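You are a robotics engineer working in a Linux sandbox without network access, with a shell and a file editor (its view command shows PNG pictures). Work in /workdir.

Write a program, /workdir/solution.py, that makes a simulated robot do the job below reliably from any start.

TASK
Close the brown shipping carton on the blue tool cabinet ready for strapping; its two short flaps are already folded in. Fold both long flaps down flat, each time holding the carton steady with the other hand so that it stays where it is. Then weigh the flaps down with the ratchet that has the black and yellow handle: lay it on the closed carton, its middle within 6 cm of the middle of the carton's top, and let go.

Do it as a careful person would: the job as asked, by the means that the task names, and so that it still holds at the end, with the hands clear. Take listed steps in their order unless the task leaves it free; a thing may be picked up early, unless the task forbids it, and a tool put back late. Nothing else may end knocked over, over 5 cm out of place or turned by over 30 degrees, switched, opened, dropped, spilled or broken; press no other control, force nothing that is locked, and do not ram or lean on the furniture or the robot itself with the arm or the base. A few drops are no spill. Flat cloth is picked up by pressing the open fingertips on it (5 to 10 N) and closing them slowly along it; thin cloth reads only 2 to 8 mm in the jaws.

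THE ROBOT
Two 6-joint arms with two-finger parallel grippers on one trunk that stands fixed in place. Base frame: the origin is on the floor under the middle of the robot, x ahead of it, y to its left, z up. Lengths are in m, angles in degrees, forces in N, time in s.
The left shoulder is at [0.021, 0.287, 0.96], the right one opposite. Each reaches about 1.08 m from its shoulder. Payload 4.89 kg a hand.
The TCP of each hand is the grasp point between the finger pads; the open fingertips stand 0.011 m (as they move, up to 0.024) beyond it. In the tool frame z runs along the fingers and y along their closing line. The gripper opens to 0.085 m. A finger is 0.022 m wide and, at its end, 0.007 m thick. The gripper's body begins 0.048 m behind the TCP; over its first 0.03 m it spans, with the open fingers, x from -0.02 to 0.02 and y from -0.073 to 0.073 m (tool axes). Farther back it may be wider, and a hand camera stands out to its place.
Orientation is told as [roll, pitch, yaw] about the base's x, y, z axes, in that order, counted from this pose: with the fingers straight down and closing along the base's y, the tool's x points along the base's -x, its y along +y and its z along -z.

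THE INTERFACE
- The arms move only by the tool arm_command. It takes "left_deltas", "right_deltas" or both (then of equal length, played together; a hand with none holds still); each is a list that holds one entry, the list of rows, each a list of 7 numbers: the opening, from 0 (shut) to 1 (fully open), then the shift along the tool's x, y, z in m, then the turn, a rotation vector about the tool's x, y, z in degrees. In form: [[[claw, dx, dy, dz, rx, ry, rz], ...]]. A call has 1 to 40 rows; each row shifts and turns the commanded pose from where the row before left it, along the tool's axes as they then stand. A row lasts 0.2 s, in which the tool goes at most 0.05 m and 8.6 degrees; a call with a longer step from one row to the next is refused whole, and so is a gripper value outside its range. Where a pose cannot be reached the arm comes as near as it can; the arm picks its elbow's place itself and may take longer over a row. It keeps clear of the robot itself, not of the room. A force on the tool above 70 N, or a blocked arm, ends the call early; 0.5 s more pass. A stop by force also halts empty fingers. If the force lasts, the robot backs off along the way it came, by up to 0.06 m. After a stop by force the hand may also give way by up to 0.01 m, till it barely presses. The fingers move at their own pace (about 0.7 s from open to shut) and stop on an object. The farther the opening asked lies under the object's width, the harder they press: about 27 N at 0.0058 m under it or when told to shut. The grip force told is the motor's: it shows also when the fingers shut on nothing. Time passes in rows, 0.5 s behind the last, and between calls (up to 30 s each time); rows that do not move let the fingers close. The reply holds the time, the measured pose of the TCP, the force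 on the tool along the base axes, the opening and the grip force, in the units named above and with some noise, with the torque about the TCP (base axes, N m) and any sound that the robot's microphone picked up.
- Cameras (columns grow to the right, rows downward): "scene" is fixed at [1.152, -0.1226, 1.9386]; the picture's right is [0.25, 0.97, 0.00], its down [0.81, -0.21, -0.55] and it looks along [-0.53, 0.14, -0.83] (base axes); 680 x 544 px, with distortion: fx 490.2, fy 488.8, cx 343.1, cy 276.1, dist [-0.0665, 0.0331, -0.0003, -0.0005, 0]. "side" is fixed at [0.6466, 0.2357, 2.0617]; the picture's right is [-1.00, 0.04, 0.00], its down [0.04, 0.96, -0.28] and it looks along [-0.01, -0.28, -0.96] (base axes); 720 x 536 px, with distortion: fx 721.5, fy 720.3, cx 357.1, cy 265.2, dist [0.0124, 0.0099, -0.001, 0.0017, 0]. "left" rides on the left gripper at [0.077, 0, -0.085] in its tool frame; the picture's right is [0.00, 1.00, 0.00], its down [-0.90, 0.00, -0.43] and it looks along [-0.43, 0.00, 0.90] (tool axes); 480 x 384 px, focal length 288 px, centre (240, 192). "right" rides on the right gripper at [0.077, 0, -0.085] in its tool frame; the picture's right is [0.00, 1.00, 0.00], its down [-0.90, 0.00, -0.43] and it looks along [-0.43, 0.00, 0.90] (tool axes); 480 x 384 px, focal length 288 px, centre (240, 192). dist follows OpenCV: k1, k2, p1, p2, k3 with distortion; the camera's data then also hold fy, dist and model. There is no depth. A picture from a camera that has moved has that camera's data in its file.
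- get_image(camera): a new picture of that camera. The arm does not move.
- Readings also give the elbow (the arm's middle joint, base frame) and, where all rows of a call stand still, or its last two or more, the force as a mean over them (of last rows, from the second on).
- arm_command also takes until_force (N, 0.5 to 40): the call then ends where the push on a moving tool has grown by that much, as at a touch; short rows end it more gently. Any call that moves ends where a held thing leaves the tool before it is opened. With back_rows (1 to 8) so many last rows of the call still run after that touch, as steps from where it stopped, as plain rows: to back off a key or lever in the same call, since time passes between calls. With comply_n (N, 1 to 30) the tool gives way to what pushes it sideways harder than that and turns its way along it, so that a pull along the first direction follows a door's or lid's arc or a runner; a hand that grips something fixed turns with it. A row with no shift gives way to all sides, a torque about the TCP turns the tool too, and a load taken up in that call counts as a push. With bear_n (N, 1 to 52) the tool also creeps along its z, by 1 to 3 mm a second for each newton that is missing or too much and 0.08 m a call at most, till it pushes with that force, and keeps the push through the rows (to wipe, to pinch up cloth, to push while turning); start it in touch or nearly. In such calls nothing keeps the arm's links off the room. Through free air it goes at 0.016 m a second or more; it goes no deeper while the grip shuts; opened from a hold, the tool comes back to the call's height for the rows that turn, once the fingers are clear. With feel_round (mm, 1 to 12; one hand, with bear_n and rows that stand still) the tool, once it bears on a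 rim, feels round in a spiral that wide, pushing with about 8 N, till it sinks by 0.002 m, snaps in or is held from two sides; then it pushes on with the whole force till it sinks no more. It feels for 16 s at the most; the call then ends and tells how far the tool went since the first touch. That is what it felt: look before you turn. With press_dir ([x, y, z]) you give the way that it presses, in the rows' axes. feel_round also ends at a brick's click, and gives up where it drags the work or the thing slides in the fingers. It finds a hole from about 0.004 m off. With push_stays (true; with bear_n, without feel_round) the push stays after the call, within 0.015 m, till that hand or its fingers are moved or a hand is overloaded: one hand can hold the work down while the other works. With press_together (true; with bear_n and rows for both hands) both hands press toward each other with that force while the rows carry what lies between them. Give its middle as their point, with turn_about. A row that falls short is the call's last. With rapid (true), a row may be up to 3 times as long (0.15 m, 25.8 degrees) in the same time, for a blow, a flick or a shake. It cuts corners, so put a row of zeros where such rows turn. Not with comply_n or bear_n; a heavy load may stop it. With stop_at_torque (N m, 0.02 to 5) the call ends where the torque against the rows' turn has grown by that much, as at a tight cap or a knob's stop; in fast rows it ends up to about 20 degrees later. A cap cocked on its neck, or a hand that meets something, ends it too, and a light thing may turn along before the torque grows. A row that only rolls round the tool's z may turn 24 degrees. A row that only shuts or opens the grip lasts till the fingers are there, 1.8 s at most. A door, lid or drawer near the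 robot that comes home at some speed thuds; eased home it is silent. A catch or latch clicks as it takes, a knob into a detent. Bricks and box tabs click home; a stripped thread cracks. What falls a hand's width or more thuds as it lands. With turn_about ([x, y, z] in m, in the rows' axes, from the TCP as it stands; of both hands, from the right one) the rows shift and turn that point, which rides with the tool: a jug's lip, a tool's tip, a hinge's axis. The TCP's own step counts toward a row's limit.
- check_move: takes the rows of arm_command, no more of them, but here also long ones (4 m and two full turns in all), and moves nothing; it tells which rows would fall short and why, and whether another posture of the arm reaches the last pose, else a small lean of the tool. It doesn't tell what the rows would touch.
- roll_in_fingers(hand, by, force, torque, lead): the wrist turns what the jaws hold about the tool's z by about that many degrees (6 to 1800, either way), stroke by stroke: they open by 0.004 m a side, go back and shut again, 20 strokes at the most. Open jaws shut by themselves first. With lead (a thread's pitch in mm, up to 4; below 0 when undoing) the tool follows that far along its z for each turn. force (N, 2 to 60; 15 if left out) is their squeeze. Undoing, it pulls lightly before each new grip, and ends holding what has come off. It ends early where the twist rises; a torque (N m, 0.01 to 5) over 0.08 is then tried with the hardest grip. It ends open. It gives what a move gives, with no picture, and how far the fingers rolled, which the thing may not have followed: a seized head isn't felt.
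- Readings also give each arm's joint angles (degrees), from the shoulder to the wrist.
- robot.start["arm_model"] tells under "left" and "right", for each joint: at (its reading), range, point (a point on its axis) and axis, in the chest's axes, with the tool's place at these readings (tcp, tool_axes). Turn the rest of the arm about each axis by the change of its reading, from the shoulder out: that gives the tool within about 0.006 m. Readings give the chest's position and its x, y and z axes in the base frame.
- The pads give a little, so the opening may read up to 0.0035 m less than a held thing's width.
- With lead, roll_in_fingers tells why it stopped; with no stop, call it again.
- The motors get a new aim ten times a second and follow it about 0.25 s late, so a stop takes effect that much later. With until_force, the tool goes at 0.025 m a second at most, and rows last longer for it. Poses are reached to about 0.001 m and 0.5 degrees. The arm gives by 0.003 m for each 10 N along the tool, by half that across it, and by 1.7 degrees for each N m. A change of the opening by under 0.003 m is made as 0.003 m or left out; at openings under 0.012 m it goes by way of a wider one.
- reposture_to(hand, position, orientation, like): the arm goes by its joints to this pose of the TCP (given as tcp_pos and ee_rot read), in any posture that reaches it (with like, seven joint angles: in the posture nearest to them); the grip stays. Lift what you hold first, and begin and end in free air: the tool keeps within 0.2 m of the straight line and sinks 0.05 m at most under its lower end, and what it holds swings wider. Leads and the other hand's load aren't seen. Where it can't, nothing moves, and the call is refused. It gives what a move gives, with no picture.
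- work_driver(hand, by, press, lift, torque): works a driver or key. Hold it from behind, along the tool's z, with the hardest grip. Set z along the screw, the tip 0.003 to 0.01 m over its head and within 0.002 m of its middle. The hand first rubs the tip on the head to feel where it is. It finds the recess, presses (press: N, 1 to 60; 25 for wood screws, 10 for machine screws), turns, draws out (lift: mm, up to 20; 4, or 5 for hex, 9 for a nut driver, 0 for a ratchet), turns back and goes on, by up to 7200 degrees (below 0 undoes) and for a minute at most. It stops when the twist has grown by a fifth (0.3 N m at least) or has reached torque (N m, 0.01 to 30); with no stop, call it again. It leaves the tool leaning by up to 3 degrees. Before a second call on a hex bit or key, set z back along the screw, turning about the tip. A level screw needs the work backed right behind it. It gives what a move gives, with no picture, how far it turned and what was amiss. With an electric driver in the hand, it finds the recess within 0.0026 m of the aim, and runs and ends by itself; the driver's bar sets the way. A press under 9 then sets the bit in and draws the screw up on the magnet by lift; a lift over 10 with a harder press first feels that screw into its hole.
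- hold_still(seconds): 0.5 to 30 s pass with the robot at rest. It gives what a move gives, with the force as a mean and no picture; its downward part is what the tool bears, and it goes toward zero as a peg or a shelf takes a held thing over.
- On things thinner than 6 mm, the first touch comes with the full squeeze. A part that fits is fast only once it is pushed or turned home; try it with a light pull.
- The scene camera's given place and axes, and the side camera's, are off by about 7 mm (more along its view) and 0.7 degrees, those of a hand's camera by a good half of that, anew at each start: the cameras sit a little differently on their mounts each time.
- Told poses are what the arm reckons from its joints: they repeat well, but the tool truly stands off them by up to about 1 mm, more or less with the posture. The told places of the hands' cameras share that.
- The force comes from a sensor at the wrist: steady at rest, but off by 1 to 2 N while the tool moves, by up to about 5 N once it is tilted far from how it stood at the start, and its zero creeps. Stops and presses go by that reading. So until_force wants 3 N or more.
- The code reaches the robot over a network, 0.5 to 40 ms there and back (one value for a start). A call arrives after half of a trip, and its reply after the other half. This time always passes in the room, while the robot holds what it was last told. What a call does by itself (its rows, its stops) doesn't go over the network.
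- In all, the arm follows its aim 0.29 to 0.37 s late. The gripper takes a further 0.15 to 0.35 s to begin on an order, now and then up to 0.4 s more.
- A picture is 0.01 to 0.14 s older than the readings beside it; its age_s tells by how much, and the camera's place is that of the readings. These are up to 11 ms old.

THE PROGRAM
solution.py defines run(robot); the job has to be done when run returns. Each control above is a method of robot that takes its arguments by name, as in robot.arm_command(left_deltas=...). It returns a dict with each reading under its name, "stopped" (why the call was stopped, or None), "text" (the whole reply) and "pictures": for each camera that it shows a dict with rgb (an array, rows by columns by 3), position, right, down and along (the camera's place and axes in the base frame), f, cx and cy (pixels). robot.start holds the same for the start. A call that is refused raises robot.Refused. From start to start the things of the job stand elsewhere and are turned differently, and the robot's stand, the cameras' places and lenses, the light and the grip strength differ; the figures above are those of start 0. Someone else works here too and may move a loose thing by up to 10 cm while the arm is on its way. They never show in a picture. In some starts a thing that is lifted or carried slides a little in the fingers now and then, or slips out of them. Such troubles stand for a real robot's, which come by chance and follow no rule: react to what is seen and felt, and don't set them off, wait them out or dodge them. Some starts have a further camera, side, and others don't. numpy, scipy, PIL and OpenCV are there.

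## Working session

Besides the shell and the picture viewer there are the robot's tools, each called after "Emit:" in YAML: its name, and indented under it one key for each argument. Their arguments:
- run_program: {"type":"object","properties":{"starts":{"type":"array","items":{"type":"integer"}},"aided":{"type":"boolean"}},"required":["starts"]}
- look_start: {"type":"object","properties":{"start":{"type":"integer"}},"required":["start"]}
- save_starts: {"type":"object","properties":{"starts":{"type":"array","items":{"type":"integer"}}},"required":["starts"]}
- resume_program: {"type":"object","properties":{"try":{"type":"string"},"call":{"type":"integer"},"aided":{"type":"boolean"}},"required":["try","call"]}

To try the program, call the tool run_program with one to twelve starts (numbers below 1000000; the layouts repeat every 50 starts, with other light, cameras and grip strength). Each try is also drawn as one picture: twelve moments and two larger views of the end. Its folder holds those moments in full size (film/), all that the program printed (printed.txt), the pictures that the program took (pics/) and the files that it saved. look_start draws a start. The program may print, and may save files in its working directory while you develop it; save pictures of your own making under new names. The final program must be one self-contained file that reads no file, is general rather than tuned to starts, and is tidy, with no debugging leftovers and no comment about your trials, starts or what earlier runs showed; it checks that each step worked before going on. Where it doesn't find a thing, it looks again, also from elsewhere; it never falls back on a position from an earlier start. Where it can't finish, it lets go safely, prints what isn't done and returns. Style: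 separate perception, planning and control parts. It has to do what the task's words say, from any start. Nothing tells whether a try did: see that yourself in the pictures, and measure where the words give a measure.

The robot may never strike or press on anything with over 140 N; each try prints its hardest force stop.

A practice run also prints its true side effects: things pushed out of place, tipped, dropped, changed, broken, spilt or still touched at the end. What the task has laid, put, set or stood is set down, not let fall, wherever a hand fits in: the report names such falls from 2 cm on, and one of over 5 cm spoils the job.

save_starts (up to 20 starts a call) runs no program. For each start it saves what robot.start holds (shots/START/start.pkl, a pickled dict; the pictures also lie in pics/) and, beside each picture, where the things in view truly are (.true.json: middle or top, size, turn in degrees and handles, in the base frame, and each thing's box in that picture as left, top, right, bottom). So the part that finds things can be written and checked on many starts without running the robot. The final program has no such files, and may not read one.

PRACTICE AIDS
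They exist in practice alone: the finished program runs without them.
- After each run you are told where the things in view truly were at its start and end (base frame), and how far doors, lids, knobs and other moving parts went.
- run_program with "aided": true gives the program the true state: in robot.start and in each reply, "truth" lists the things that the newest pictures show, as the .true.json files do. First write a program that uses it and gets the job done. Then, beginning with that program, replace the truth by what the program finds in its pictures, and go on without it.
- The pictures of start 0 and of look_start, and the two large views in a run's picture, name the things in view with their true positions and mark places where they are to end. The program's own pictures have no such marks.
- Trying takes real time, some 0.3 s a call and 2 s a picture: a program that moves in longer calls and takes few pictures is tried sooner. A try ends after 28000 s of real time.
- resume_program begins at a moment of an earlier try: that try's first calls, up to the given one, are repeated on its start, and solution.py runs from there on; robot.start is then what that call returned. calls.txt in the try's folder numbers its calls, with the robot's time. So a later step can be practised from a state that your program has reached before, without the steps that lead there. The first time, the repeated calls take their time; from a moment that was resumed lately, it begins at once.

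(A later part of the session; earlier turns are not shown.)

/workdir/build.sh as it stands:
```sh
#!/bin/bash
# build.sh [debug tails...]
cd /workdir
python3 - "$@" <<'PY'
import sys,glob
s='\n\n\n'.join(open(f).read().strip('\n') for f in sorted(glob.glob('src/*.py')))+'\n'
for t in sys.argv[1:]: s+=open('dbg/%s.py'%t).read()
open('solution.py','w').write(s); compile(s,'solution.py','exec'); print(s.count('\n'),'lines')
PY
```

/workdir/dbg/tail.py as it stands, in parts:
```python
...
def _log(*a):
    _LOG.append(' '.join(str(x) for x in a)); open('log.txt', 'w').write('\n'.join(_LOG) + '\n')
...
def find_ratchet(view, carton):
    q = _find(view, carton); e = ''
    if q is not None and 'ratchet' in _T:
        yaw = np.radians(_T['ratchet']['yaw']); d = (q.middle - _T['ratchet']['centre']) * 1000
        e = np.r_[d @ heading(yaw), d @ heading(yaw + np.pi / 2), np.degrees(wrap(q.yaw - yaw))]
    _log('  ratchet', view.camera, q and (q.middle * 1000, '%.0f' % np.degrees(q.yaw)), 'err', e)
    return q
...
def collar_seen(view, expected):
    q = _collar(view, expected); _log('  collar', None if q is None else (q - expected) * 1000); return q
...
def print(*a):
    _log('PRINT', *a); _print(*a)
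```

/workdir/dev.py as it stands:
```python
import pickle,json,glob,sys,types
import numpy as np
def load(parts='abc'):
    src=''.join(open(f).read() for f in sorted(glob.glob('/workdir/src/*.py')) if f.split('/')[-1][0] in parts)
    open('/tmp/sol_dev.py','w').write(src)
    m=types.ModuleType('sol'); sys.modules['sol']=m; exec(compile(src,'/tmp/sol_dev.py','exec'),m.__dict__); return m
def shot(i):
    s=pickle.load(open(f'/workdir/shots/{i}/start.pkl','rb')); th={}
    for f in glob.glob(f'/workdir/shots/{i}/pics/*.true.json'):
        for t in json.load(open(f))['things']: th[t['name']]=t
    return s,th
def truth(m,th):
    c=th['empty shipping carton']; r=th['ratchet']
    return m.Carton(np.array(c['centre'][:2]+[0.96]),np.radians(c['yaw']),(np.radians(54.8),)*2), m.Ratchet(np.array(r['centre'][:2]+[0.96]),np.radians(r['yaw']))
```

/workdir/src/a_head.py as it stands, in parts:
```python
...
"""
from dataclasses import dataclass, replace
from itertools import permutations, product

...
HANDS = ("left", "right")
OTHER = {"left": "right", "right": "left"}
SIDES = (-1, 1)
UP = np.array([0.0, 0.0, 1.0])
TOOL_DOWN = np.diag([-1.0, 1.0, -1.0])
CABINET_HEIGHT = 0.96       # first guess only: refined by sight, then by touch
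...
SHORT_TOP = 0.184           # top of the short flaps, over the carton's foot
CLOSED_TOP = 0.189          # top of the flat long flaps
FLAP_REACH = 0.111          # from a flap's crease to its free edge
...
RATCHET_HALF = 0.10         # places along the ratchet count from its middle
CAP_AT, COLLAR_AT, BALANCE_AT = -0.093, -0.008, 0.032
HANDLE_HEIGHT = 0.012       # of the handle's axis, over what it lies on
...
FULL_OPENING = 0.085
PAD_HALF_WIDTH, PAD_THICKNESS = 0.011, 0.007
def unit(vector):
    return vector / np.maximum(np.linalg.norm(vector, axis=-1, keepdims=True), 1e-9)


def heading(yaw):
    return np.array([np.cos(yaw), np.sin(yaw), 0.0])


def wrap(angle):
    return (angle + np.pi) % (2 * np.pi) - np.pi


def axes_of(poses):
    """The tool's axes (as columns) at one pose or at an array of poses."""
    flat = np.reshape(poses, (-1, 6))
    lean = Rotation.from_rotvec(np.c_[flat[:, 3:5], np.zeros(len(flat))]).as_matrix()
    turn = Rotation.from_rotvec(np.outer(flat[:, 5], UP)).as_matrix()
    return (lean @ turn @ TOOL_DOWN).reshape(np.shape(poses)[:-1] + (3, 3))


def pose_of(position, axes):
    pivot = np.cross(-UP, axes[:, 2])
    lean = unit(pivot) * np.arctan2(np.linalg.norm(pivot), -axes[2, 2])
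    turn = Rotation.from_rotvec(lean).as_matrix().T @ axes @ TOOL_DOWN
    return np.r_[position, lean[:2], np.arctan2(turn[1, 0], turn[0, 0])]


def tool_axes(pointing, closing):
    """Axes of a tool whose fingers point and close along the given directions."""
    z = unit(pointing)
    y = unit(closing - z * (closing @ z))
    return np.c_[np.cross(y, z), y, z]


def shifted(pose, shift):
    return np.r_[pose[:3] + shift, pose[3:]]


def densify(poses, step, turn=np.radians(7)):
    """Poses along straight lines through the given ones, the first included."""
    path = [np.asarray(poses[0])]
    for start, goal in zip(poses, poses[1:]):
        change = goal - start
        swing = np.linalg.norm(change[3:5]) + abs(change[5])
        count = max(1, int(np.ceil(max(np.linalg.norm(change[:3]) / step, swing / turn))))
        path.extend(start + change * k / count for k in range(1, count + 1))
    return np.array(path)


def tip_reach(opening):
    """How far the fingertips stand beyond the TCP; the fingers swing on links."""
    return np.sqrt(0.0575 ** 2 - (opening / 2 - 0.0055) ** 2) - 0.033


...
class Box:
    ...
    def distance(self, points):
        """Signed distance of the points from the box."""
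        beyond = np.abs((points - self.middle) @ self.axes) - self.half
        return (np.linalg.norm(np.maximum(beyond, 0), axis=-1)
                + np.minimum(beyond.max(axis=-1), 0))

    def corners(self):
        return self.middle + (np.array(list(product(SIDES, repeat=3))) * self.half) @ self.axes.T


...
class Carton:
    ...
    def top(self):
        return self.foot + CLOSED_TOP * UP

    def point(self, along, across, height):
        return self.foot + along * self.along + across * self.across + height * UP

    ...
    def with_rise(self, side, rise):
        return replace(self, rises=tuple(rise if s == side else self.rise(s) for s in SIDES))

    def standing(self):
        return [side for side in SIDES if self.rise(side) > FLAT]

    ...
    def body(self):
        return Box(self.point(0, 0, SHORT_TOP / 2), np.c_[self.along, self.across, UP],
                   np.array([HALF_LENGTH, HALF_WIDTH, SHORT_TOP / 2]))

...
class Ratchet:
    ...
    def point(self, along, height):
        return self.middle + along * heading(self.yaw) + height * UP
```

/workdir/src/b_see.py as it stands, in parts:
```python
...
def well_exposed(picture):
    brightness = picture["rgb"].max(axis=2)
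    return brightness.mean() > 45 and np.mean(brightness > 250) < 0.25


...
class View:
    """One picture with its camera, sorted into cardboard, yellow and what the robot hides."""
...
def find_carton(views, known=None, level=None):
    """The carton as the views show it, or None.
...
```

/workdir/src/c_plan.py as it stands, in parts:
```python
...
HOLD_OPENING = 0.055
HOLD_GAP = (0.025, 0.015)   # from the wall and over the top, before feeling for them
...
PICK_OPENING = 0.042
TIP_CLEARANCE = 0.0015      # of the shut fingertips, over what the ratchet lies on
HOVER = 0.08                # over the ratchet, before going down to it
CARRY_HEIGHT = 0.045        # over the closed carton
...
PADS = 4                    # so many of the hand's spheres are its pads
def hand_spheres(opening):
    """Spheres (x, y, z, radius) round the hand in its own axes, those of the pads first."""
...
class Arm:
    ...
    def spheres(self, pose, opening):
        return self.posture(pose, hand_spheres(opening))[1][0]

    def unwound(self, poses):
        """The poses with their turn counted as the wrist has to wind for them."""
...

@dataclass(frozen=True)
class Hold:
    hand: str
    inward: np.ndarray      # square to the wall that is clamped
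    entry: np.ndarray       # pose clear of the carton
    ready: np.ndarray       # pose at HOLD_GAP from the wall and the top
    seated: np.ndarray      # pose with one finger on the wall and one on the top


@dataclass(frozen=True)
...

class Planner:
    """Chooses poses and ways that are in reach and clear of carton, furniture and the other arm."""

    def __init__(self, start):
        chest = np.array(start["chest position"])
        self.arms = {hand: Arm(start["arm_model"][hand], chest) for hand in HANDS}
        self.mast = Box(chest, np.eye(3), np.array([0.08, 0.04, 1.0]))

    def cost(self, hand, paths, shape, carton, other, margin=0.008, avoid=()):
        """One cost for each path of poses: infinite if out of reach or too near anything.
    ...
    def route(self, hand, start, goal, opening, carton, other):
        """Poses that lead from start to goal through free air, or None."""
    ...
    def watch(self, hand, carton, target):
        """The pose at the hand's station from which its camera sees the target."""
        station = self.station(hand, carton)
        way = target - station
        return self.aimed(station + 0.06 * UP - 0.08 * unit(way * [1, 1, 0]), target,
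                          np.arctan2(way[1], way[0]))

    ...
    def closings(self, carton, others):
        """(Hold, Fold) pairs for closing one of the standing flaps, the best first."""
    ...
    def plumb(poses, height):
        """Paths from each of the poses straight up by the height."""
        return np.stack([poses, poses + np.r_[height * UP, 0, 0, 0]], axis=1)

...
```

View /workdir/runs/010_start2/film.png

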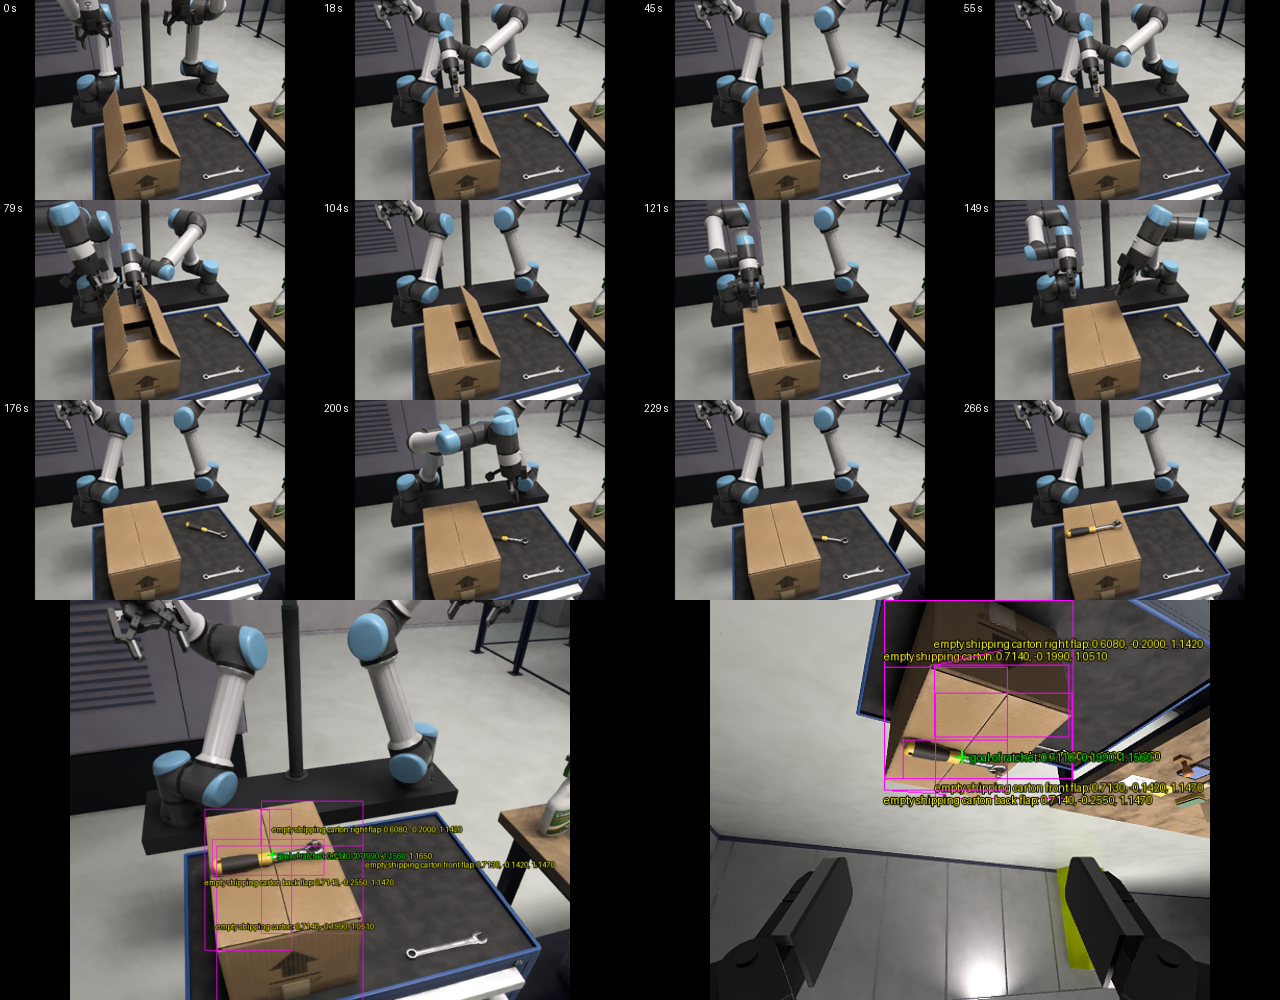

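```bash
cd /workdir && python3 - <<'EOF'
p='/workdir/src/a_head.py'; s=open(p).read()
s=s.replace("CLOSED_TOP = 0.189 ","CLOSED_TOP = 0.188 ")
s=s.replace("from itertools import permutations, product","from itertools import islice, permutations, product")
open(p,'w').write(s)

p='/workdir/src/c_plan.py'; s=open(p).read()
s=s.replace("TIP_CLEARANCE = 0.0015 ","TIP_CLEARANCE = 0.001  ")
s=s.replace('''class Planner:
''','''@dataclass(frozen=True)
class Rake:
    hand: str
    behind: np.ndarray      # pose with the shut fingertips down behind the ratchet's shaft
    pull: np.ndarray        # the level shift that draws the ratchet along


class Planner:
''')
s+='''
    def rakes(self, ratchet, carton, others):
        """Ways to draw the ratchet sideways to where it can be taken, the best first."""
        shaft, found = ratchet.point(BALANCE_AT, 0), []
        styles = list(product((0.026, 0.016, 0.009), np.radians([0, 15, 25, 35, 45]),
                              np.radians([0, -20, 20]), np.radians([0, 90, 180, 270])))
        for side, length in product(SIDES, (0.04, 0.07, 0.10)):
            way = heading(ratchet.yaw + side * np.pi / 2)
            drawn = replace(ratchet, middle=ratchet.middle + length * way)
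            ends = np.array([drawn.point(end * RATCHET_HALF, HANDLE_HEIGHT) for end in SIDES])
            if (carton.body().distance(np.linspace(*ends, 9)).min() < 0.015
                    or next(self.transfers(drawn, carton, others), None) is None):
                continue
            rakes, efforts = [], []
            for gap, lean, pitch, turn in styles:
                pointing = -UP - np.tan(lean) * way + np.tan(pitch) * heading(ratchet.yaw)
                axes = tool_axes(pointing, heading(ratchet.yaw + turn))
                tip = (shaft + (np.abs(axes[2, :2]) @ [PAD_HALF_WIDTH, PAD_THICKNESS] + 0.003) * UP
                       - (gap + np.abs(way @ axes[:, :2]) @ [PAD_HALF_WIDTH, PAD_THICKNESS]) * way)
                if carton.body().distance(tip) > np.linalg.norm((tip - shaft)[:2]) - gap + 0.002:
                    rakes.append(pose_of(tip - axes[:, 2] * tip_reach(0), axes))
                    efforts.append(lean + abs(pitch) + 10 * length - 150 * gap)
            if not rakes:
                continue
            paths = self.plumb(np.array(rakes), HOVER)
            paths = np.concatenate([paths, paths + np.r_[length * way, 0, 0, 0]], axis=1)
            for hand in HANDS:
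                costs = efforts + self.cost(hand, paths, hand_spheres(0)[PADS:], carton, others[hand], margin=0)
                found += [(cost, Rake(hand, pose, length * way))
                          for cost, pose in zip(costs, rakes) if np.isfinite(cost)]
        return [rake for _, rake in sorted(found, key=lambda entry: entry[0])]
'''
open(p,'w').write(s)
EOF
cat > src/d_control.py <<'EOF'
# =============================================================================
# Control
# =============================================================================

FREE_STEP, CARRY_STEP, NEAR_STEP, FEEL_STEP = 0.04, 0.02, 0.005, 0.001      # lengths of a row
MAX_ROWS = 40
TOUCH, BUMP = 3.5, 6.0      # forces that end a move: at a contact that is sought, and at one that is not
HOLD_PUSH = (3.0, 8.0)      # on the carton's wall and on its top
HOLD_PINCH = 0.004          # the holding fingers close by this once they are seated
SHAFT_WIDTHS = (0.011, 0.021)
CENTRED = 0.04              # how far from the top's middle the ratchet may be left
ATTEMPTS = 16


class Trouble(Exception):
    """A step did not work."""


class Rig:
    """The robot's arms and cameras, spoken to in poses."""

    def __init__(self, robot, arms):
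        self.robot, self.arms = robot, arms
        self.reading = dict(robot.start)
        self.cameras = list(robot.start["pictures"])
        self.openings = dict.fromkeys(HANDS, FULL_OPENING)

    def pose(self, hand):
        turn = Rotation.from_euler("xyz", self.reading[f"{hand}_ee_rot"], degrees=True).as_matrix()
        return self.arms[hand].unwound(pose_of(self.reading[f"{hand}_tcp_pos"], turn @ TOOL_DOWN))

    def width(self, hand):
        return self.reading[f"{hand}_gripper_width"]

    def force(self, hand):
        """The force on the hand, as a mean at rest."""
        self.reading.update(self.robot.hold_still(seconds=0.6))
        return np.array(self.reading[f"{hand}_ft_force"])

    def others(self):
        """For each hand, the spheres round the other arm."""
        return {OTHER[hand]: self.arms[hand].spheres(self.pose(hand), min(self.width(hand), FULL_OPENING))
                for hand in HANDS}

    def view(self, camera):
        for _ in range(4):
            self.reading.update(self.robot.get_image(camera=camera))
            picture = self.reading["pictures"][camera]
            if well_exposed(picture):
                break
        return View(camera, picture, np.concatenate(list(self.others().values())))

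    def play(self, hand, steps, **options):
        """Runs steps (shift and turn, in the tool's axes); gives the reason if they were stopped."""
        rows = [[self.openings[hand] / FULL_OPENING, *map(float, step)] for step in steps]
        for first in range(0, len(rows), MAX_ROWS):
            deltas = {f"{hand}_deltas": [rows[first:first + MAX_ROWS]]}
            self.reading.update(self.robot.arm_command(**deltas, **options))
            if self.reading["stopped"]:
                return self.reading["stopped"]
        return None

    def follow(self, hand, poses, step=FREE_STEP, **options):
        """Moves through the poses, pausing at sharp corners; gives the reason if it was stopped."""
        path = densify([self.pose(hand), *self.arms[hand].unwound(poses)], step)
        axes, legs = axes_of(path), np.diff(path[:, :3], axis=0)
        steps = []
        for k, leg in enumerate(legs):
            if k and unit(leg) @ unit(legs[k - 1]) < 0.7 and np.linalg.norm(legs[k - 1]) > NEAR_STEP:
                steps.append(np.zeros(6))
            turn = Rotation.from_matrix(axes[k].T @ axes[k + 1]).as_rotvec(degrees=True)
            steps.append(np.r_[leg @ axes[k], turn])
        return self.play(hand, steps + [np.zeros(6)], **options)

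    def nudge(self, hand, shift, step=NEAR_STEP, **options):
        return self.follow(hand, [shifted(self.pose(hand), shift)], step, **options)

    def feel(self, hand, direction, reach):
        """Creeps along the direction; tells whether it touched something within the reach."""
        return bool(self.nudge(hand, direction * reach, max(FEEL_STEP, reach / (MAX_ROWS - 2)), until_force=TOUCH))

    def press(self, hand, push, unloaded):
        """Bears on what the hand touches with that push, and keeps it up till the hand next moves."""
        direction = unit(push)
        self.play(hand, np.zeros((10, 6)), bear_n=max(1.0, float((push - unloaded) @ direction)),
                  press_dir=(direction @ axes_of(self.pose(hand))).tolist(), push_stays=True)

    def set_opening(self, hand, opening):
        if opening != self.openings[hand]:
            self.openings[hand] = opening
            self.play(hand, np.zeros((4, 6)))


class Job:
    """The steps of the job, each checked by sight or touch before the next."""

    def __init__(self, robot):
        self.planner = Planner(robot.start)
        self.rig = Rig(robot, self.planner.arms)
        self.carton = None
        self.level = None       # the height of the cabinet's top, once it has been felt
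        self.views = []
        self.ways_out = {}      # for each hand that is close to something: an opening and a pose to back off to
        self.failures = []      # poses of steps that did not work

    def attempt(self):
        """Does what is left of the job."""
        self.locate_carton()
        while standing := self.carton.standing():
            hold, fold = self.choose_closing()
            with self.trying(hold.ready):
                self.hold_carton(hold)
                self.fold_flap(fold.hand, fold.side)
                self.locate_carton()
                if len(self.carton.standing()) >= len(standing):
                    raise Trouble("the flap has not stayed down")
        transfer, ratchet = self.choose_transfer()
        with self.trying(transfer.pick):
            self.pick(transfer, ratchet)
        self.lay(transfer)
        self.check_result()

    def check_result(self):
        self.locate_carton()
        if self.carton.standing():
            raise Trouble("a flap has come up again")
        if np.linalg.norm(self.locate_ratchet().middle - self.carton.top) > CENTRED:
            raise Trouble("the ratchet is not in the middle of the top")

    # --- trying something else after a failure

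    @contextmanager
    def trying(self, pose):
        """Counts the pose among the failures unless the block runs through."""
        self.failures.append(pose)
        yield
        self.failures = [failure for failure in self.failures if failure is not pose]

    def promising(self, hand, pose, approach, opening):
        """Whether the pose has not failed before, and the hand has a way to its approach."""
        return (all(pose_gap(pose, failure) > 0.015 for failure in self.failures)
                and self.way_to(hand, approach, opening, self.carton) is not None)

    # --- moving through free air

    def way_to(self, hand, goal, opening, carton):
        rig = self.rig
        return self.planner.route(hand, rig.pose(hand), goal, min(opening, rig.openings[hand]),
                                  carton, rig.others()[hand])

    def travel(self, hand, goal, opening, carton=None):
        """Takes the hand to the goal, its fingers at the narrower opening on the way."""
        rig = self.rig
        way = self.way_to(hand, goal, opening, carton or self.carton)
        if way is None:
            raise Trouble(f"there is no clear way for the {hand} hand")
        rig.set_opening(hand, min(opening, rig.openings[hand]))
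        if rig.follow(hand, way) or pose_gap(rig.pose(hand), goal) > 0.025:
            raise Trouble(f"the {hand} hand did not get through")
        rig.set_opening(hand, opening)

    def back_off(self):
        """Takes the hands off what they touch, the last to come first."""
        while self.ways_out:
            hand, (opening, pose) = self.ways_out.popitem()
            self.rig.set_opening(hand, opening)
            self.rig.follow(hand, [pose], CARRY_STEP)

    def stand_back(self, carton):
        """Takes both hands to their stations, from where they watch the carton."""
        self.back_off()
        stations = {hand: self.planner.watch(hand, carton, carton.top) for hand in HANDS}
        away = [hand for hand in HANDS if pose_gap(self.rig.pose(hand), stations[hand]) > 0.025]
        away.sort(key=lambda hand: (self.way_to(hand, stations[hand], FULL_OPENING, carton) is None,
                                    -self.rig.pose(hand)[2]))
        for hand in away:
            self.travel(hand, stations[hand], FULL_OPENING, carton)

    # --- looking

    def survey(self):
        """Looks through all cameras; tells whether the carton was seen."""
        self.views = [self.rig.view(camera) for camera in self.rig.cameras]
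        carton = find_carton(self.views, self.carton, self.level)
        self.carton = carton or self.carton
        return carton is not None

    def carton_shift(self):
        """Looks again, and gives how far the carton's corners are from where they were taken to be."""
        before = self.carton
        self.survey()
        return cdist(before.body().corners(), self.carton.body().corners()).min(axis=1).max()

    def locate_carton(self):
        """Finds the carton with the hands out of the way, turning their cameras about if need be."""
        if self.carton or self.survey():
            self.stand_back(self.carton)
            if self.survey():
                return
        for bearing in np.radians([0, -25, 25]):
            self.stand_back(Carton(0.7 * heading(bearing) + CABINET_HEIGHT * UP, 0, (np.pi / 2,) * 2))
            if self.survey():
                return
        raise Trouble("the carton is not to be seen")

    def look_at(self, target, distance, taker=None):
        """Takes a hand's camera to the target, the taker's if it can; gives the ratchet if it shows."""
        looks = self.planner.looks(target, self.carton, self.rig.others(), distance)
        for hand, pose in sorted(looks, key=lambda look: look[0] != taker):
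            if self.promising(hand, pose, pose, FULL_OPENING):
                self.travel(hand, pose, FULL_OPENING)
                ratchet = find_ratchet(self.rig.view(hand), self.carton)
                if ratchet is None:
                    self.failures.append(pose)
                if ratchet is None or hand != taker:
                    self.stand_back(self.carton)
                return ratchet
        return None

    def locate_ratchet(self):
        """The ratchet as the finest of the last views shows it, or else from a search about the carton."""
        carton = self.carton
        sightings = [(np.linalg.norm(view.eye - ratchet.middle) / view.focal[0], ratchet)
                     for view in self.views if (ratchet := find_ratchet(view, carton))]
        if sightings:
            return min(sightings, key=lambda sighting: sighting[0])[1]
        around = [carton.point(0.28 * np.cos(angle), 0.23 * np.sin(angle), 0)
                  for angle in np.radians(range(0, 360, 45))]
        for target in [carton.top] + sorted(around, key=lambda target: abs(target[1])):
            if ratchet := self.look_at(target, 0.36):
                return ratchet
        raise Trouble("the ratchet is not to be seen")

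    # --- closing a flap

    def choose_closing(self):
        for hold, fold in self.planner.closings(self.carton, self.rig.others()):
            if self.promising(hold.hand, hold.ready, hold.entry, HOLD_OPENING):
                return hold, fold
        raise Trouble("the hands cannot reach the carton together")

    def hold_carton(self, hold):
        """Sets one finger against the carton's wall and one on its top, pinches and bears on them."""
        rig, hand = self.rig, hold.hand
        self.travel(hand, hold.entry, HOLD_OPENING)
        if self.carton_shift() > 0.015:
            raise Trouble("the carton has been moved")
        self.ways_out[hand] = (HOLD_OPENING + 0.006, hold.entry)
        if rig.follow(hand, [hold.ready], NEAR_STEP, until_force=BUMP):
            raise Trouble("the holding hand met something early")
        unloaded = rig.force(hand)
        if not rig.feel(hand, hold.inward, HOLD_GAP[0] + 0.015):
            raise Trouble("the holding hand did not find the carton's wall")
        rig.nudge(hand, -0.004 * hold.inward)
        if not rig.feel(hand, -UP, HOLD_GAP[1] + 0.015):
            raise Trouble("the holding hand did not find the carton's top")
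        rig.nudge(hand, 0.003 * hold.inward + 0.002 * UP)
        rig.set_opening(hand, HOLD_OPENING - HOLD_PINCH)
        rig.press(hand, HOLD_PUSH[0] * hold.inward - HOLD_PUSH[1] * UP, unloaded)
        if (rig.force(hand) - unloaded) @ UP < HOLD_PUSH[1] / 2:
            raise Trouble("the holding hand got no firm hold")
        if self.carton_shift() > 0.02:
            raise Trouble("the carton has been moved")

    def fold_flap(self, hand, side):
        """Sweeps the flap down with shut fingers and presses it flat."""
        rig = self.rig
        fold, cost = self.planner.fold(hand, self.carton, side, rig.others()[hand])
        if not np.isfinite(cost):
            raise Trouble("the flap is out of reach")
        self.travel(hand, fold.arc[0], 0.0)
        self.ways_out[hand] = (0.0, fold.arc[0])
        touched = rig.follow(hand, fold.arc[1:], NEAR_STEP, until_force=BUMP) or rig.feel(hand, -UP, 0.022)
        over = rig.pose(hand)[2] - fold.flat[2]
        if not touched or abs(over) > 0.012:
            raise Trouble("the flap did not come to rest on the carton")
        self.level = self.carton.foot[2] + over
        self.carton = self.carton.with_rise(side, 0)

    # --- moving the ratchet

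    def choose_transfer(self):
        """A transfer, and the ratchet as a hand's camera has seen it from close by."""
        def best(ratchet):
            transfers = islice(self.planner.transfers(ratchet, self.carton, self.rig.others()), 40)
            return next((transfer for transfer in transfers if self.promising(
                transfer.hand, transfer.pick, shifted(transfer.pick, HOVER * UP), PICK_OPENING)), None)

        rough = self.locate_ratchet()
        transfer = best(rough)
        ratchet = self.look_at(rough.point(-0.03, 0), 0.28, transfer and transfer.hand)
        if ratchet is None:
            raise Trouble("the ratchet is not where it seemed to be")
        transfer = best(ratchet)
        if transfer is None:
            self.rake(ratchet)
            raise Trouble("the ratchet had to be drawn to where it can be taken")
        return transfer, ratchet

    def rake(self, ratchet):
        """Draws the ratchet sideways over the cabinet with the shut fingertips."""
        rig = self.rig
        self.stand_back(self.carton)
        for rake in self.planner.rakes(ratchet, self.carton, rig.others()):
            hover = shifted(rake.behind, HOVER * UP)
            if self.promising(rake.hand, rake.behind, hover, 0.0):
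                self.failures.append(rake.behind)
                self.travel(rake.hand, hover, 0.0)
                self.ways_out[rake.hand] = (0.0, hover)
                rig.follow(rake.hand, [rake.behind], NEAR_STEP / 2, until_force=TOUCH)
                rig.nudge(rake.hand, rake.pull, until_force=2 * BUMP)
                self.ways_out[rake.hand] = (0.0, shifted(rig.pose(rake.hand), HOVER * UP - 0.1 * rake.pull))
                return
        raise Trouble("the ratchet is out of reach")

    def has_ratchet(self, hand):
        return SHAFT_WIDTHS[0] < self.rig.width(hand) < SHAFT_WIDTHS[1]

    def pick(self, transfer, ratchet):
        """Shuts the fingers on the ratchet's shaft, having seen that it still lies between them."""
        rig, hand = self.rig, transfer.hand
        hover, collar = shifted(transfer.pick, HOVER * UP), ratchet.point(COLLAR_AT, HANDLE_HEIGHT)
        self.travel(hand, hover, PICK_OPENING)
        self.ways_out[hand] = (PICK_OPENING, hover)
        for height in (HOVER / 2, 0):
            rig.follow(hand, [shifted(transfer.pick, height * UP)], NEAR_STEP, until_force=BUMP)
            seen = collar_seen(rig.view(hand), collar)
            if seen is None or np.linalg.norm(seen - collar) > 0.012:
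                raise Trouble("the ratchet has been moved")
            if rig.pose(hand)[2] - transfer.pick[2] > height + 0.004:
                raise Trouble("the fingers met something on the way down")
        rig.set_opening(hand, 0.0)
        if not self.has_ratchet(hand):
            raise Trouble("the fingers missed the ratchet's shaft")

    def lay(self, transfer):
        """Carries the ratchet over the carton and sets it down; puts it back if the way is blocked."""
        rig, hand = self.rig, transfer.hand
        stopped = rig.follow(hand, transfer.way, CARRY_STEP)
        reached = 1 + int(np.argmin([pose_gap(pose, rig.pose(hand)) for pose in transfer.way[1:]]))
        self.ways_out[hand] = (0.0, transfer.way[reached])
        if not self.has_ratchet(hand):
            raise Trouble("the ratchet slipped out of the fingers")
        if stopped:
            rig.follow(hand, transfer.way[reached - 1::-1], CARRY_STEP)
            self.set_down(hand, transfer.pick)
            raise Trouble("the way to the carton was blocked")
        place, before = transfer.place, self.carton
        if self.carton_shift() > 0.02:
            place = shifted(place, self.carton.top - before.top)
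            rig.follow(hand, [shifted(place, CARRY_HEIGHT * UP)], CARRY_STEP)
        self.set_down(hand, place)

    def set_down(self, hand, place):
        """Lowers the ratchet till it is borne, and lets go."""
        rig = self.rig
        self.ways_out[hand] = (PICK_OPENING, shifted(place, HOVER * UP))
        rig.follow(hand, [shifted(place, 0.012 * UP)], NEAR_STEP, until_force=BUMP)
        if self.has_ratchet(hand):
            rig.feel(hand, -UP, rig.pose(hand)[2] - place[2] + 0.012)
        if not self.has_ratchet(hand):
            self.ways_out[hand] = (0.0, shifted(place, HOVER * UP))
            raise Trouble("the ratchet slipped out of the fingers")
        rig.set_opening(hand, PICK_OPENING)


def run(robot):
    job = Job(robot)
    for _ in range(ATTEMPTS):
        try:
            job.attempt()
            print("Done: the carton is closed and the ratchet lies on it.")
            return
        except (Trouble, robot.Refused) as trouble:
            print(f"Setback: {trouble}.")
    with suppress(Trouble, robot.Refused):
        job.back_off()
        if job.carton:
            job.stand_back(job.carton)
    if job.carton is None or job.carton.standing():
        print("Not done: the long flaps are not both down, and the ratchet is not on the carton.")
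    else:
        print("Not done: the flaps are down, but the ratchet has not been laid in the middle of the top.")
EOF
python3 - <<'EOF'
p='/workdir/src/a_head.py'; s=open(p).read()
s=s.replace("from dataclasses import","from contextlib import contextmanager, suppress\nfrom dataclasses import")
s=s.replace('''def densify(''','''def pose_gap(pose, other):
    """How far two poses are apart, with a radian counted as 0.1 m."""
    change = pose - other
    return np.linalg.norm(np.r_[change[:3], 0.1 * wrap(change[3:])])


def densify(''')
open(p,'w').write(s)
EOF
cat > dbg/heldtest.py <<'EOF'

def _back_off(self):
    while self.ways_out:
        hand, (opening, pose) = self.ways_out.popitem()
        if abs(opening - HOLD_OPENING - 0.006) < 1e-6:
            r = self.rig.follow(hand, [pose], CARRY_STEP); _log('PRINT heldtest', bool(r))
        self.rig.set_opening(hand, opening)
        self.rig.follow(hand, [pose], CARRY_STEP)
Job.back_off = _back_off
EOF
sed -i 's/if .\[6.0\]. in L\[k-1\]: bias=f/if "[6.0]" in L[k-1]: bias=f/' lg.py
./build.sh tail heldtest; cat > t_rake.py <<'EOF'
import dev,time,sys,numpy as np
m=dev.load('ac'); np.set_printoptions(precision=3,suppress=True,linewidth=200)
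def test(i,q):
    s,th=dev.shot(i); c,r=dev.truth(m,th); P=m.Planner(s); c=m.replace(c,rises=(0,0))
    oth={h:P.arms[m.OTHER[h]].spheres(P.watch(m.OTHER[h],c,c.top),0.085) for h in m.HANDS}
    q=q(c,r); t=time.time()
    if next(P.transfers(q,c,oth),None): return 'T'
    R=P.rakes(q,c,oth)
    R=next((k for k in R if P.route(k.hand,P.watch(k.hand,c,c.top),m.shifted(k.behind,m.HOVER*m.UP),0,c,oth[k.hand]) is not None),None)
    return 'none' if R is None else 'R%s%.0f,%.0f(%.0fs)'%(R.hand[0],np.degrees(np.hypot(*R.behind[3:5])),100*np.linalg.norm(R.pull),time.time()-t)
print([test(0,lambda c,r:m.Ratchet(np.array([x,-0.217,0.96]),np.radians(105))) for x in (0.93,0.969,1.0,1.03)])
for i in (1,2,3,6,17,27):
    def q(c,r,d):
        v=r.middle-c.foot; a,b=v@c.along/m.HALF_LENGTH,v@c.across/m.HALF_WIDTH
        if abs(a)>abs(b): return m.Ratchet(c.point(np.sign(a)*(m.HALF_LENGTH+d),0,0),c.yaw+np.pi/2)
        return m.Ratchet(c.point(0,np.sign(b)*(m.HALF_WIDTH+d),0),c.yaw)
    print(i,[test(i,lambda c,r:q(c,r,d)) for d in (0.018,0.025,0.032,0.04,0.05,0.06)])
EOF
python3 t_rake.py
```

```text
1338 lines
['T', 'Rr35,4(1s)', 'Rr35,7(0s)', 'Rr45,10(0s)']
1 ['none', 'Rl45,4(1s)', 'Rl45,4(1s)', 'Rl35,4(1s)', 'T', 'T']
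2 ['none', 'Rl45,4(1s)', 'Rl45,4(1s)', 'Rl35,4(1s)', 'T', 'T']
3 ['none', 'Rl45,4(1s)', 'Rl45,4(1s)', 'Rl35,4(1s)', 'T', 'T']
6 ['none', 'Rr45,4(1s)', 'Rr45,4(1s)', 'Rr35,4(1s)', 'T', 'T']
17 ['none', 'Rr45,4(0s)', 'Rr45,4(0s)', 'Rr35,4(1s)', 'Rr35,4(0s)', 'Rr25,4(1s)']
27 ['none', 'Rr45,4(0s)', 'Rr45,4(0s)', 'Rr38,4(0s)', 'T', 'T']
```

Emit:
run_program:
  starts: [0,8,10]
  aided: true

```text
start 0: the program ran to its end; ended at 205 s after 117 calls; force stops 0; side effects: none; picture: runs/011_start0/film.png
truly, at the start (base frame, m): empty shipping carton middle [0.8, 0.067, 1.051], turned 0.0 degrees; empty shipping carton front flap middle [0.8, -0.013, 1.192], turned to -35.2 degrees (shut -90.0, open 60.0); empty shipping carton back flap middle [0.8, 0.147, 1.192], turned to -35.2 degrees (shut -90.0, open 60.0); ratchet middle [0.895, -0.168, 0.976], turned 84.0 degrees; empty shipping carton left flap middle [0.694, 0.067, 1.142], turned to -90.0 degrees (shut -90.0, open 60.0)
truly, at the end (base frame, m): empty shipping carton middle [0.802, 0.067, 1.051], turned 0.0 degrees; empty shipping carton front flap middle [0.802, 0.01, 1.147], turned to -90.0 degrees (shut -90.0, open 60.0); empty shipping carton back flap middle [0.802, 0.123, 1.147], turned to -90.0 degrees (shut -90.0, open 60.0); ratchet middle [0.807, 0.065, 1.165], turned 50.0 degrees
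truly, parts that move: empty shipping carton front flap turns from -90 (shut) to 60 (open) degrees: -35.2 at the start, -90 to -35.2 on the way, -90 at the end; empty shipping carton back flap turns from -90 (shut) to 60 (open) degrees: -35.2 at the start, -90 to -35.2 on the way, -90 at the end; empty shipping carton left flap turns from -90 (shut) to 60 (open) degrees: -90 at the start, -90 to -90 on the way, -90 at the end; empty shipping carton right flap turns from -90 (shut) to 60 (open) degrees: -90 at the start, -90 to -90 on the way, -90 at the end; top tool cabinet drawer slides from 0 (shut) to 375 (open) mm: 0 at the start, 0 to 0 on the way, 0 at the end; second tool cabinet drawer slides from 0 (shut) to 375 (open) mm: 0 at the start, 0 to 0 on the way, 0 at the end; third tool cabinet drawer slides from 0 (shut) to 375 (open) mm: 0 at the start, 0 to 0 on the way, 0 at the end; fourth tool cabinet drawer slides from 0 (shut) to 375 (open) mm: 0 at the start, 0 to 0 on the way, 0 at the end
Setback: the ratchet has been moved.
Done: the carton is closed and the ratchet lies on it.

start 8: the program ran to its end; ended at 251 s after 143 calls; force stops 0; side effects: none; picture: runs/011_start8/film.png
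truly, at the start (base frame, m): empty shipping carton middle [0.591, -0.244, 1.051], turned 179.0 degrees; empty shipping carton front flap middle [0.592, -0.164, 1.192], turned to -35.2 degrees (shut -90.0, open 60.0); empty shipping carton back flap middle [0.59, -0.324, 1.192], turned to -35.2 degrees (shut -90.0, open 60.0); ratchet middle [0.499, -0.01, 0.976], turned 85.0 degrees; empty shipping carton right flap middle [0.485, -0.243, 1.142], turned to -90.0 degrees (shut -90.0, open 60.0); aluminium block middle [0.531, -0.243, 1.016], turned 89.0 degrees; empty shipping carton left flap middle [0.697, -0.245, 1.142], turned to -90.0 degrees (shut -90.0, open 60.0)
truly, at the end (base frame, m): empty shipping carton middle [0.592, -0.246, 1.051], turned 179.0 degrees; empty shipping carton front flap middle [0.593, -0.189, 1.147], turned to -90.0 degrees (shut -90.0, open 60.0); empty shipping carton back flap middle [0.592, -0.302, 1.147], turned to -90.0 degrees (shut -90.0, open 60.0); ratchet middle [0.591, -0.248, 1.165], turned 89.0 degrees; empty shipping carton right flap middle [0.486, -0.245, 1.142], turned to -90.0 degrees (shut -90.0, open 60.0); empty shipping carton left flap middle [0.698, -0.247, 1.142], turned to -90.0 degrees (shut -90.0, open 60.0); aluminium block middle [0.532, -0.245, 1.016], turned 89.0 degrees
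truly, parts that move: empty shipping carton front flap turns from -90 (shut) to 60 (open) degrees: -35.2 at the start, -90 to -35.2 on the way, -90 at the end; empty shipping carton back flap turns from -90 (shut) to 60 (open) degrees: -35.2 at the start, -90 to -35.2 on the way, -90 at the end; empty shipping carton right flap turns from -90 (shut) to 60 (open) degrees: -90 at the start, -90 to -90 on the way, -90 at the end; empty shipping carton left flap turns from -90 (shut) to 60 (open) degrees: -90 at the start, -90 to -90 on the way, -90 at the end; top tool cabinet drawer slides from 0 (shut) to 375 (open) mm: 0 at the start, 0 to 0 on the way, 0 at the end; second tool cabinet drawer slides from 0 (shut) to 375 (open) mm: 0 at the start, 0 to 0 on the way, 0 at the end; third tool cabinet drawer slides from 0 (shut) to 375 (open) mm: 0 at the start, 0 to 0 on the way, 0 at the end
Setback: the ratchet slipped out of the fingers.
Setback: the ratchet slipped out of the fingers.
Done: the carton is closed and the ratchet lies on it.

start 10: the program ran to its end; ended at 190 s after 104 calls; force stops 0; side effects: none; picture: runs/011_start10/film.png
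truly, at the start (base frame, m): empty shipping carton middle [0.637, -0.263, 1.051], turned -157.0 degrees; empty shipping carton front flap middle [0.605, -0.189, 1.192], turned to -35.2 degrees (shut -90.0, open 60.0); empty shipping carton back flap middle [0.668, -0.336, 1.192], turned to -35.5 degrees (shut -90.0, open 60.0); ratchet middle [0.605, 0.132, 0.976], turned 28.0 degrees; empty shipping carton right flap middle [0.539, -0.305, 1.142], turned to -90.0 degrees (shut -90.0, open 60.0); aluminium block middle [0.581, -0.288, 1.016], turned 113.0 degrees
truly, at the end (base frame, m): empty shipping carton middle [0.638, -0.263, 1.051], turned -157.0 degrees; empty shipping carton front flap middle [0.616, -0.211, 1.147], turned to -90.0 degrees (shut -90.0, open 60.0); empty shipping carton back flap middle [0.661, -0.315, 1.147], turned to -90.0 degrees (shut -90.0, open 60.0); ratchet middle [0.638, -0.263, 1.165], turned -66.0 degrees; empty shipping carton right flap middle [0.541, -0.305, 1.142], turned to -90.0 degrees (shut -90.0, open 60.0)
truly, parts that move: empty shipping carton front flap turns from -90 (shut) to 60 (open) degrees: -35.2 at the start, -90 to -35.2 on the way, -90 at the end; empty shipping carton back flap turns from -90 (shut) to 60 (open) degrees: -35.5 at the start, -90 to -35.5 on the way, -90 at the end; empty shipping carton right flap turns from -90 (shut) to 60 (open) degrees: -90 at the start, -90 to -90 on the way, -90 at the end; empty shipping carton left flap turns from -90 (shut) to 60 (open) degrees: -90 at the start, -90 to -90 on the way, -90 at the end; top tool cabinet drawer slides from 0 (shut) to 375 (open) mm: 0 at the start, 0 to 0 on the way, 0 at the end; second tool cabinet drawer slides from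 0 (shut) to 375 (open) mm: 0 at the start, 0 to 0 on the way, 0 at the end; third tool cabinet drawer slides from 0 (shut) to 375 (open) mm: 0 at the start, 0 to 0 on the way, 0 at the end
Done: the carton is closed and the ratchet lies on it.
```

```bash
cd /workdir; python3 lg.py 011; grep -E "^  ratchet|collar|PRINT" runs/011_start0/log.txt | cut -c1-120; grep -B3 -A1 slipped runs/011_start8/log.txt | cut -c1-200; sed -n 6,22p runs/011_start10/log.txt | cut -c1-200
```

```text
0 | r t54 seat -4,-1 F 4.3,8.9 >0.9,9.3 lv -0.5 **heldtest True | l t45 seat -4,1 F 4.8,7.9 >1.1,7.9 lv 0.4 **heldtest True R[-1.8 -0.6 1.1] cNone **the ratchet has been moved. R[-1.1 -1.5 0.7] c[-4.5 -0.5] c[-5.1 -0.5] **Done: the carton is closed and the rat
8 | r t54 seat 2,5 F 5.8,5.8 >2.7,8.6 lv -0.1 **heldtest True | l t45 seat -1,0 F 4.6,7.0 >1.0,8.2 lv -0.7 **heldtest True R[-1. -1.1 -0.2] c[-2.1 0.1] c[-2.1 -1.2] **the ratchet slipped out of the fingers R[-0.6 -0.3 -0.5] c[-2.2 -0.4] c[-1.6 -1.2] **the ratchet slipped out of the fingers R[ 1.6 1.8 -0.5] c[ 2.8 -0.1] c[2.3 0.4] **Done: the carton is closed and the rat
10 | r t54 seat 0,2 F 3.1,7.4 >2.1,7.6 lv -1.2 **heldtest True | l t45 seat 1,1 F 4.6,6.2 >5.6,6.2 lv 0.1 **heldtest True R[-0.9 -6.2 -5. ] c[-2.3 4.1] c[-1.7 4.3] **Done: the carton is closed and the rat
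PRINT heldtest True
PRINT heldtest True
  ratchet scene (array([ 898.9, -174.7,  960.4]), '84') err [-6.3 -4.6 -0.1]
  ratchet right (array([ 894.1, -170.2,  960.4]), '86') err [-2.3  0.6  1.9]
  ratchet left None err 
  ratchet side (array([ 900.8, -172.9,  960.4]), '85') err [-4.3 -6.3  0.9]
  ratchet right (array([ 895.4, -169.8,  960.4]), '85') err [-1.8 -0.6  1.1]
  collar None
PRINT Setback: the ratchet has been moved.
  ratchet scene (array([ 796.6, -194.4,  960.4]), '59') err [-5.1 -6.  -0.7]
  ratchet right (array([ 795.8, -187.5,  960.4]), '62') err [ 0.5 -1.8  1.8]
  ratchet left None err 
  ratchet side (array([ 799.2, -191.3,  960.4]), '61') err [-1.1 -6.6  1. ]
  ratchet right (array([ 794.8, -188.7,  960.4]), '61') err [-1.1 -1.5  0.7]
  collar [-4.5 -0.5  0. ]
  collar [-5.1 -0.5  0. ]
  ratchet scene (array([ 809.5,   61. , 1148.4]), '49') err [-1.4 -4.5 -0.8]
  ratchet right (array([ 814.1,   68.4, 1148.4]), '50') err [ 7.2 -3.2 -0.2]
  ratchet left (array([ 807.6,   64.9, 1148.4]), '52') err [ 0.3 -0.5  1.7]
  ratchet side (array([ 810.9,   63.2, 1148.4]), '51') err [ 1.1 -4.2  0.8]
PRINT Done: the carton is closed and the ratchet lies on it.
  collar [-2.1 -1.2  0. ]
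    [158] play right 4  [502.8  20.6 984.6] [ -0.1  -0.2 -95.1] w 15.6 F [0.6, -0.2, 0.2] o [-0.9, 0.1, -0.6] 0.1 
    [160] play right 39  [ 503.2   20.7 1082. ] [  0.1   0.2 -95.1] w 0.0 F [0.0, -0.4, -0.3] o [-0.8, -0.2, -0.5] 0.1 stopped in row 6 (right hand): the held thing left the tool; the comma
PRINT Setback: the ratchet slipped out of the fingers.
    [162] play right 8  [ 502.8   20.6 1217.8] [  0.1   0.3 -95.1] w 0.0 F [0.1, -0.4, -0.9] o [-0.8, 0.3, -0.5] 0.1 
--
    [198] play right 39  [ 591.6 -215.2 1216.3] [  0.2  -0.1 -90.4] w 14.8 F [0.1, 0.1, -2.6] o [-1.1, 0.0, -0.4] 0.1 
[198] survey True [ 590.4 -245.4  959.3] -0.5 [0. 0.] agr 0.89 err [-1.6  0.6 -0.7  0.5] [-90.0, -90.0, -90.0, -90.0] F [[-1.1, 0.0, -0.4], [0.1, 0.1, -2.6]]
    [200] play right 8 [6.0] [ 592.1 -215.  1188.5] [  0.    0.1 -90.8] w 0.0 F [0.1, 0.1, 0.6] o [-0.8, 0.0, -0.4] 0.1 stopped in row 8 (right hand): the held thing left the tool; the comma
PRINT Setback: the ratchet slipped out of the fingers.
    [202] play right 5  [ 591.2 -214.7 1253.1] [  0.    0.1 -90.8] w 0.0 F [-0.1, -0.2, -0.6] o [-1.2, 0.3, -0.4] 0.1 
    [15] play right 16  [ 431.3 -366.4 1165.4] [  2.9 -54.1  93.1] w 55.1 F [-2.0, 2.0, -3.9] o [-0.6, 0.1, -1.6] 0.1 
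[15] survey True [ 637.7 -264.1  959.9] 23.0 [55.2 55.6] agr 0.97 err [ 0.7 -1.1 -0.1  0. ] [-35.2, -35.5, -90.0, -90.0] F [[-0.6, 0.1, -1.6], [-2.0, 2.0, -3.9]]
    [18] play right 10 [6.0] [ 470.7 -365.1 1146.2] [  3. -54.  93.] w 55.1 F [-2.8, 2.0, -4.2] o [-0.6, 0.1, -1.3] 0.1 
    force right [-2.6  2.  -4.2]
    [26] play right 39 [3.5] [ 494.6 -354.8 1146.9] [  2.9 -54.   93.1] w 55.6 F [-3.2, 0.8, -3.8] o [-0.3, 0.3, -1.3] 0.0 stopped in row 27 (right hand): the force on the tool changed by as mu
    [27] play right 2  [ 491.2 -356.6 1146.2] [  3. -54.  93.] w 55.1 F [-2.4, 1.2, -3.0] o [-0.3, 0.3, -1.3] 0.0 
    [31] play right 32 [3.5] [ 491.2 -356.6 1131.7] [  3.  -54.2  93. ] w 55.6 F [-1.7, 2.2, -1.9] o [-0.2, 0.2, -1.3] 0.1 stopped in row 19 (right hand): the force on the tool changed by as mu
    [32] play right 2  [ 494.  -354.8 1132.8] [  3. -54.  93.] w 55.1 F [-2.8, 1.2, -4.0] o [-0.2, 0.2, -1.4] 0.0 
    [34] play right 4  [ 493.6 -354.9 1133.1] [  2.9 -54.   93.1] w 52.8 F [-4.4, 0.7, -3.1] o [-0.6, 0.3, -1.4] 0.0 
    [37] play right 10 [5.1786813437619355] [ 493.8 -355.  1132.9] [  3.  -54.1  93.2] w 53.3 F [-6.1, 1.3, 3.3] o [-0.7, 0.2, -1.4] 0.0 
    force right [-5.7  1.2  3.2]
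[38] survey True [ 637.6 -264.1  959.6] 23.0 [54.7 55.4] agr 0.93 err [ 0.6 -1.1 -0.4 -0. ] [-35.3, -35.6, -90.0, -90.0] F [[-0.4, 0.3, -1.2], [-5.7, 1.2, 3.2]]
[38] held right off seat [-0.1  0.4  2.1] inward [0.9 0.4 0. ] tilt 54
    [41] play left 4  [ 373.6  325.4 1464.6] [-46.2 -20.8 -65.9] w 0.0 F [-0.9, 0.2, -1.2] o [-5.2, 1.2, 3.2] 3.8 
    [45] play left 16  [ 601.3 -166.3 1274.4] [-29.8  -2.4 -49.8] w 0.0 F [-0.2, 1.2, -0.2] o [-7.8, -1.8, 3.6] 4.1 
    [51] play left 28 [6.0] [ 625.2 -221.5 1182.2] [-30.   -3.1 -50. ] w 0.0 F [-0.1, 0.6, 0.0] o [-4.4, -0.3, 3.5] 3.8 
    [54] play left 24 [3.5] [ 625.1 -220.6 1174.3] [-30.   -3.1 -50. ] w 0.0 F [0.5, 0.2, 1.1] o [-4.0, -0.1, 3.4] 3.8 stopped in row 13 (left hand): the force on the tool changed by as muc
```

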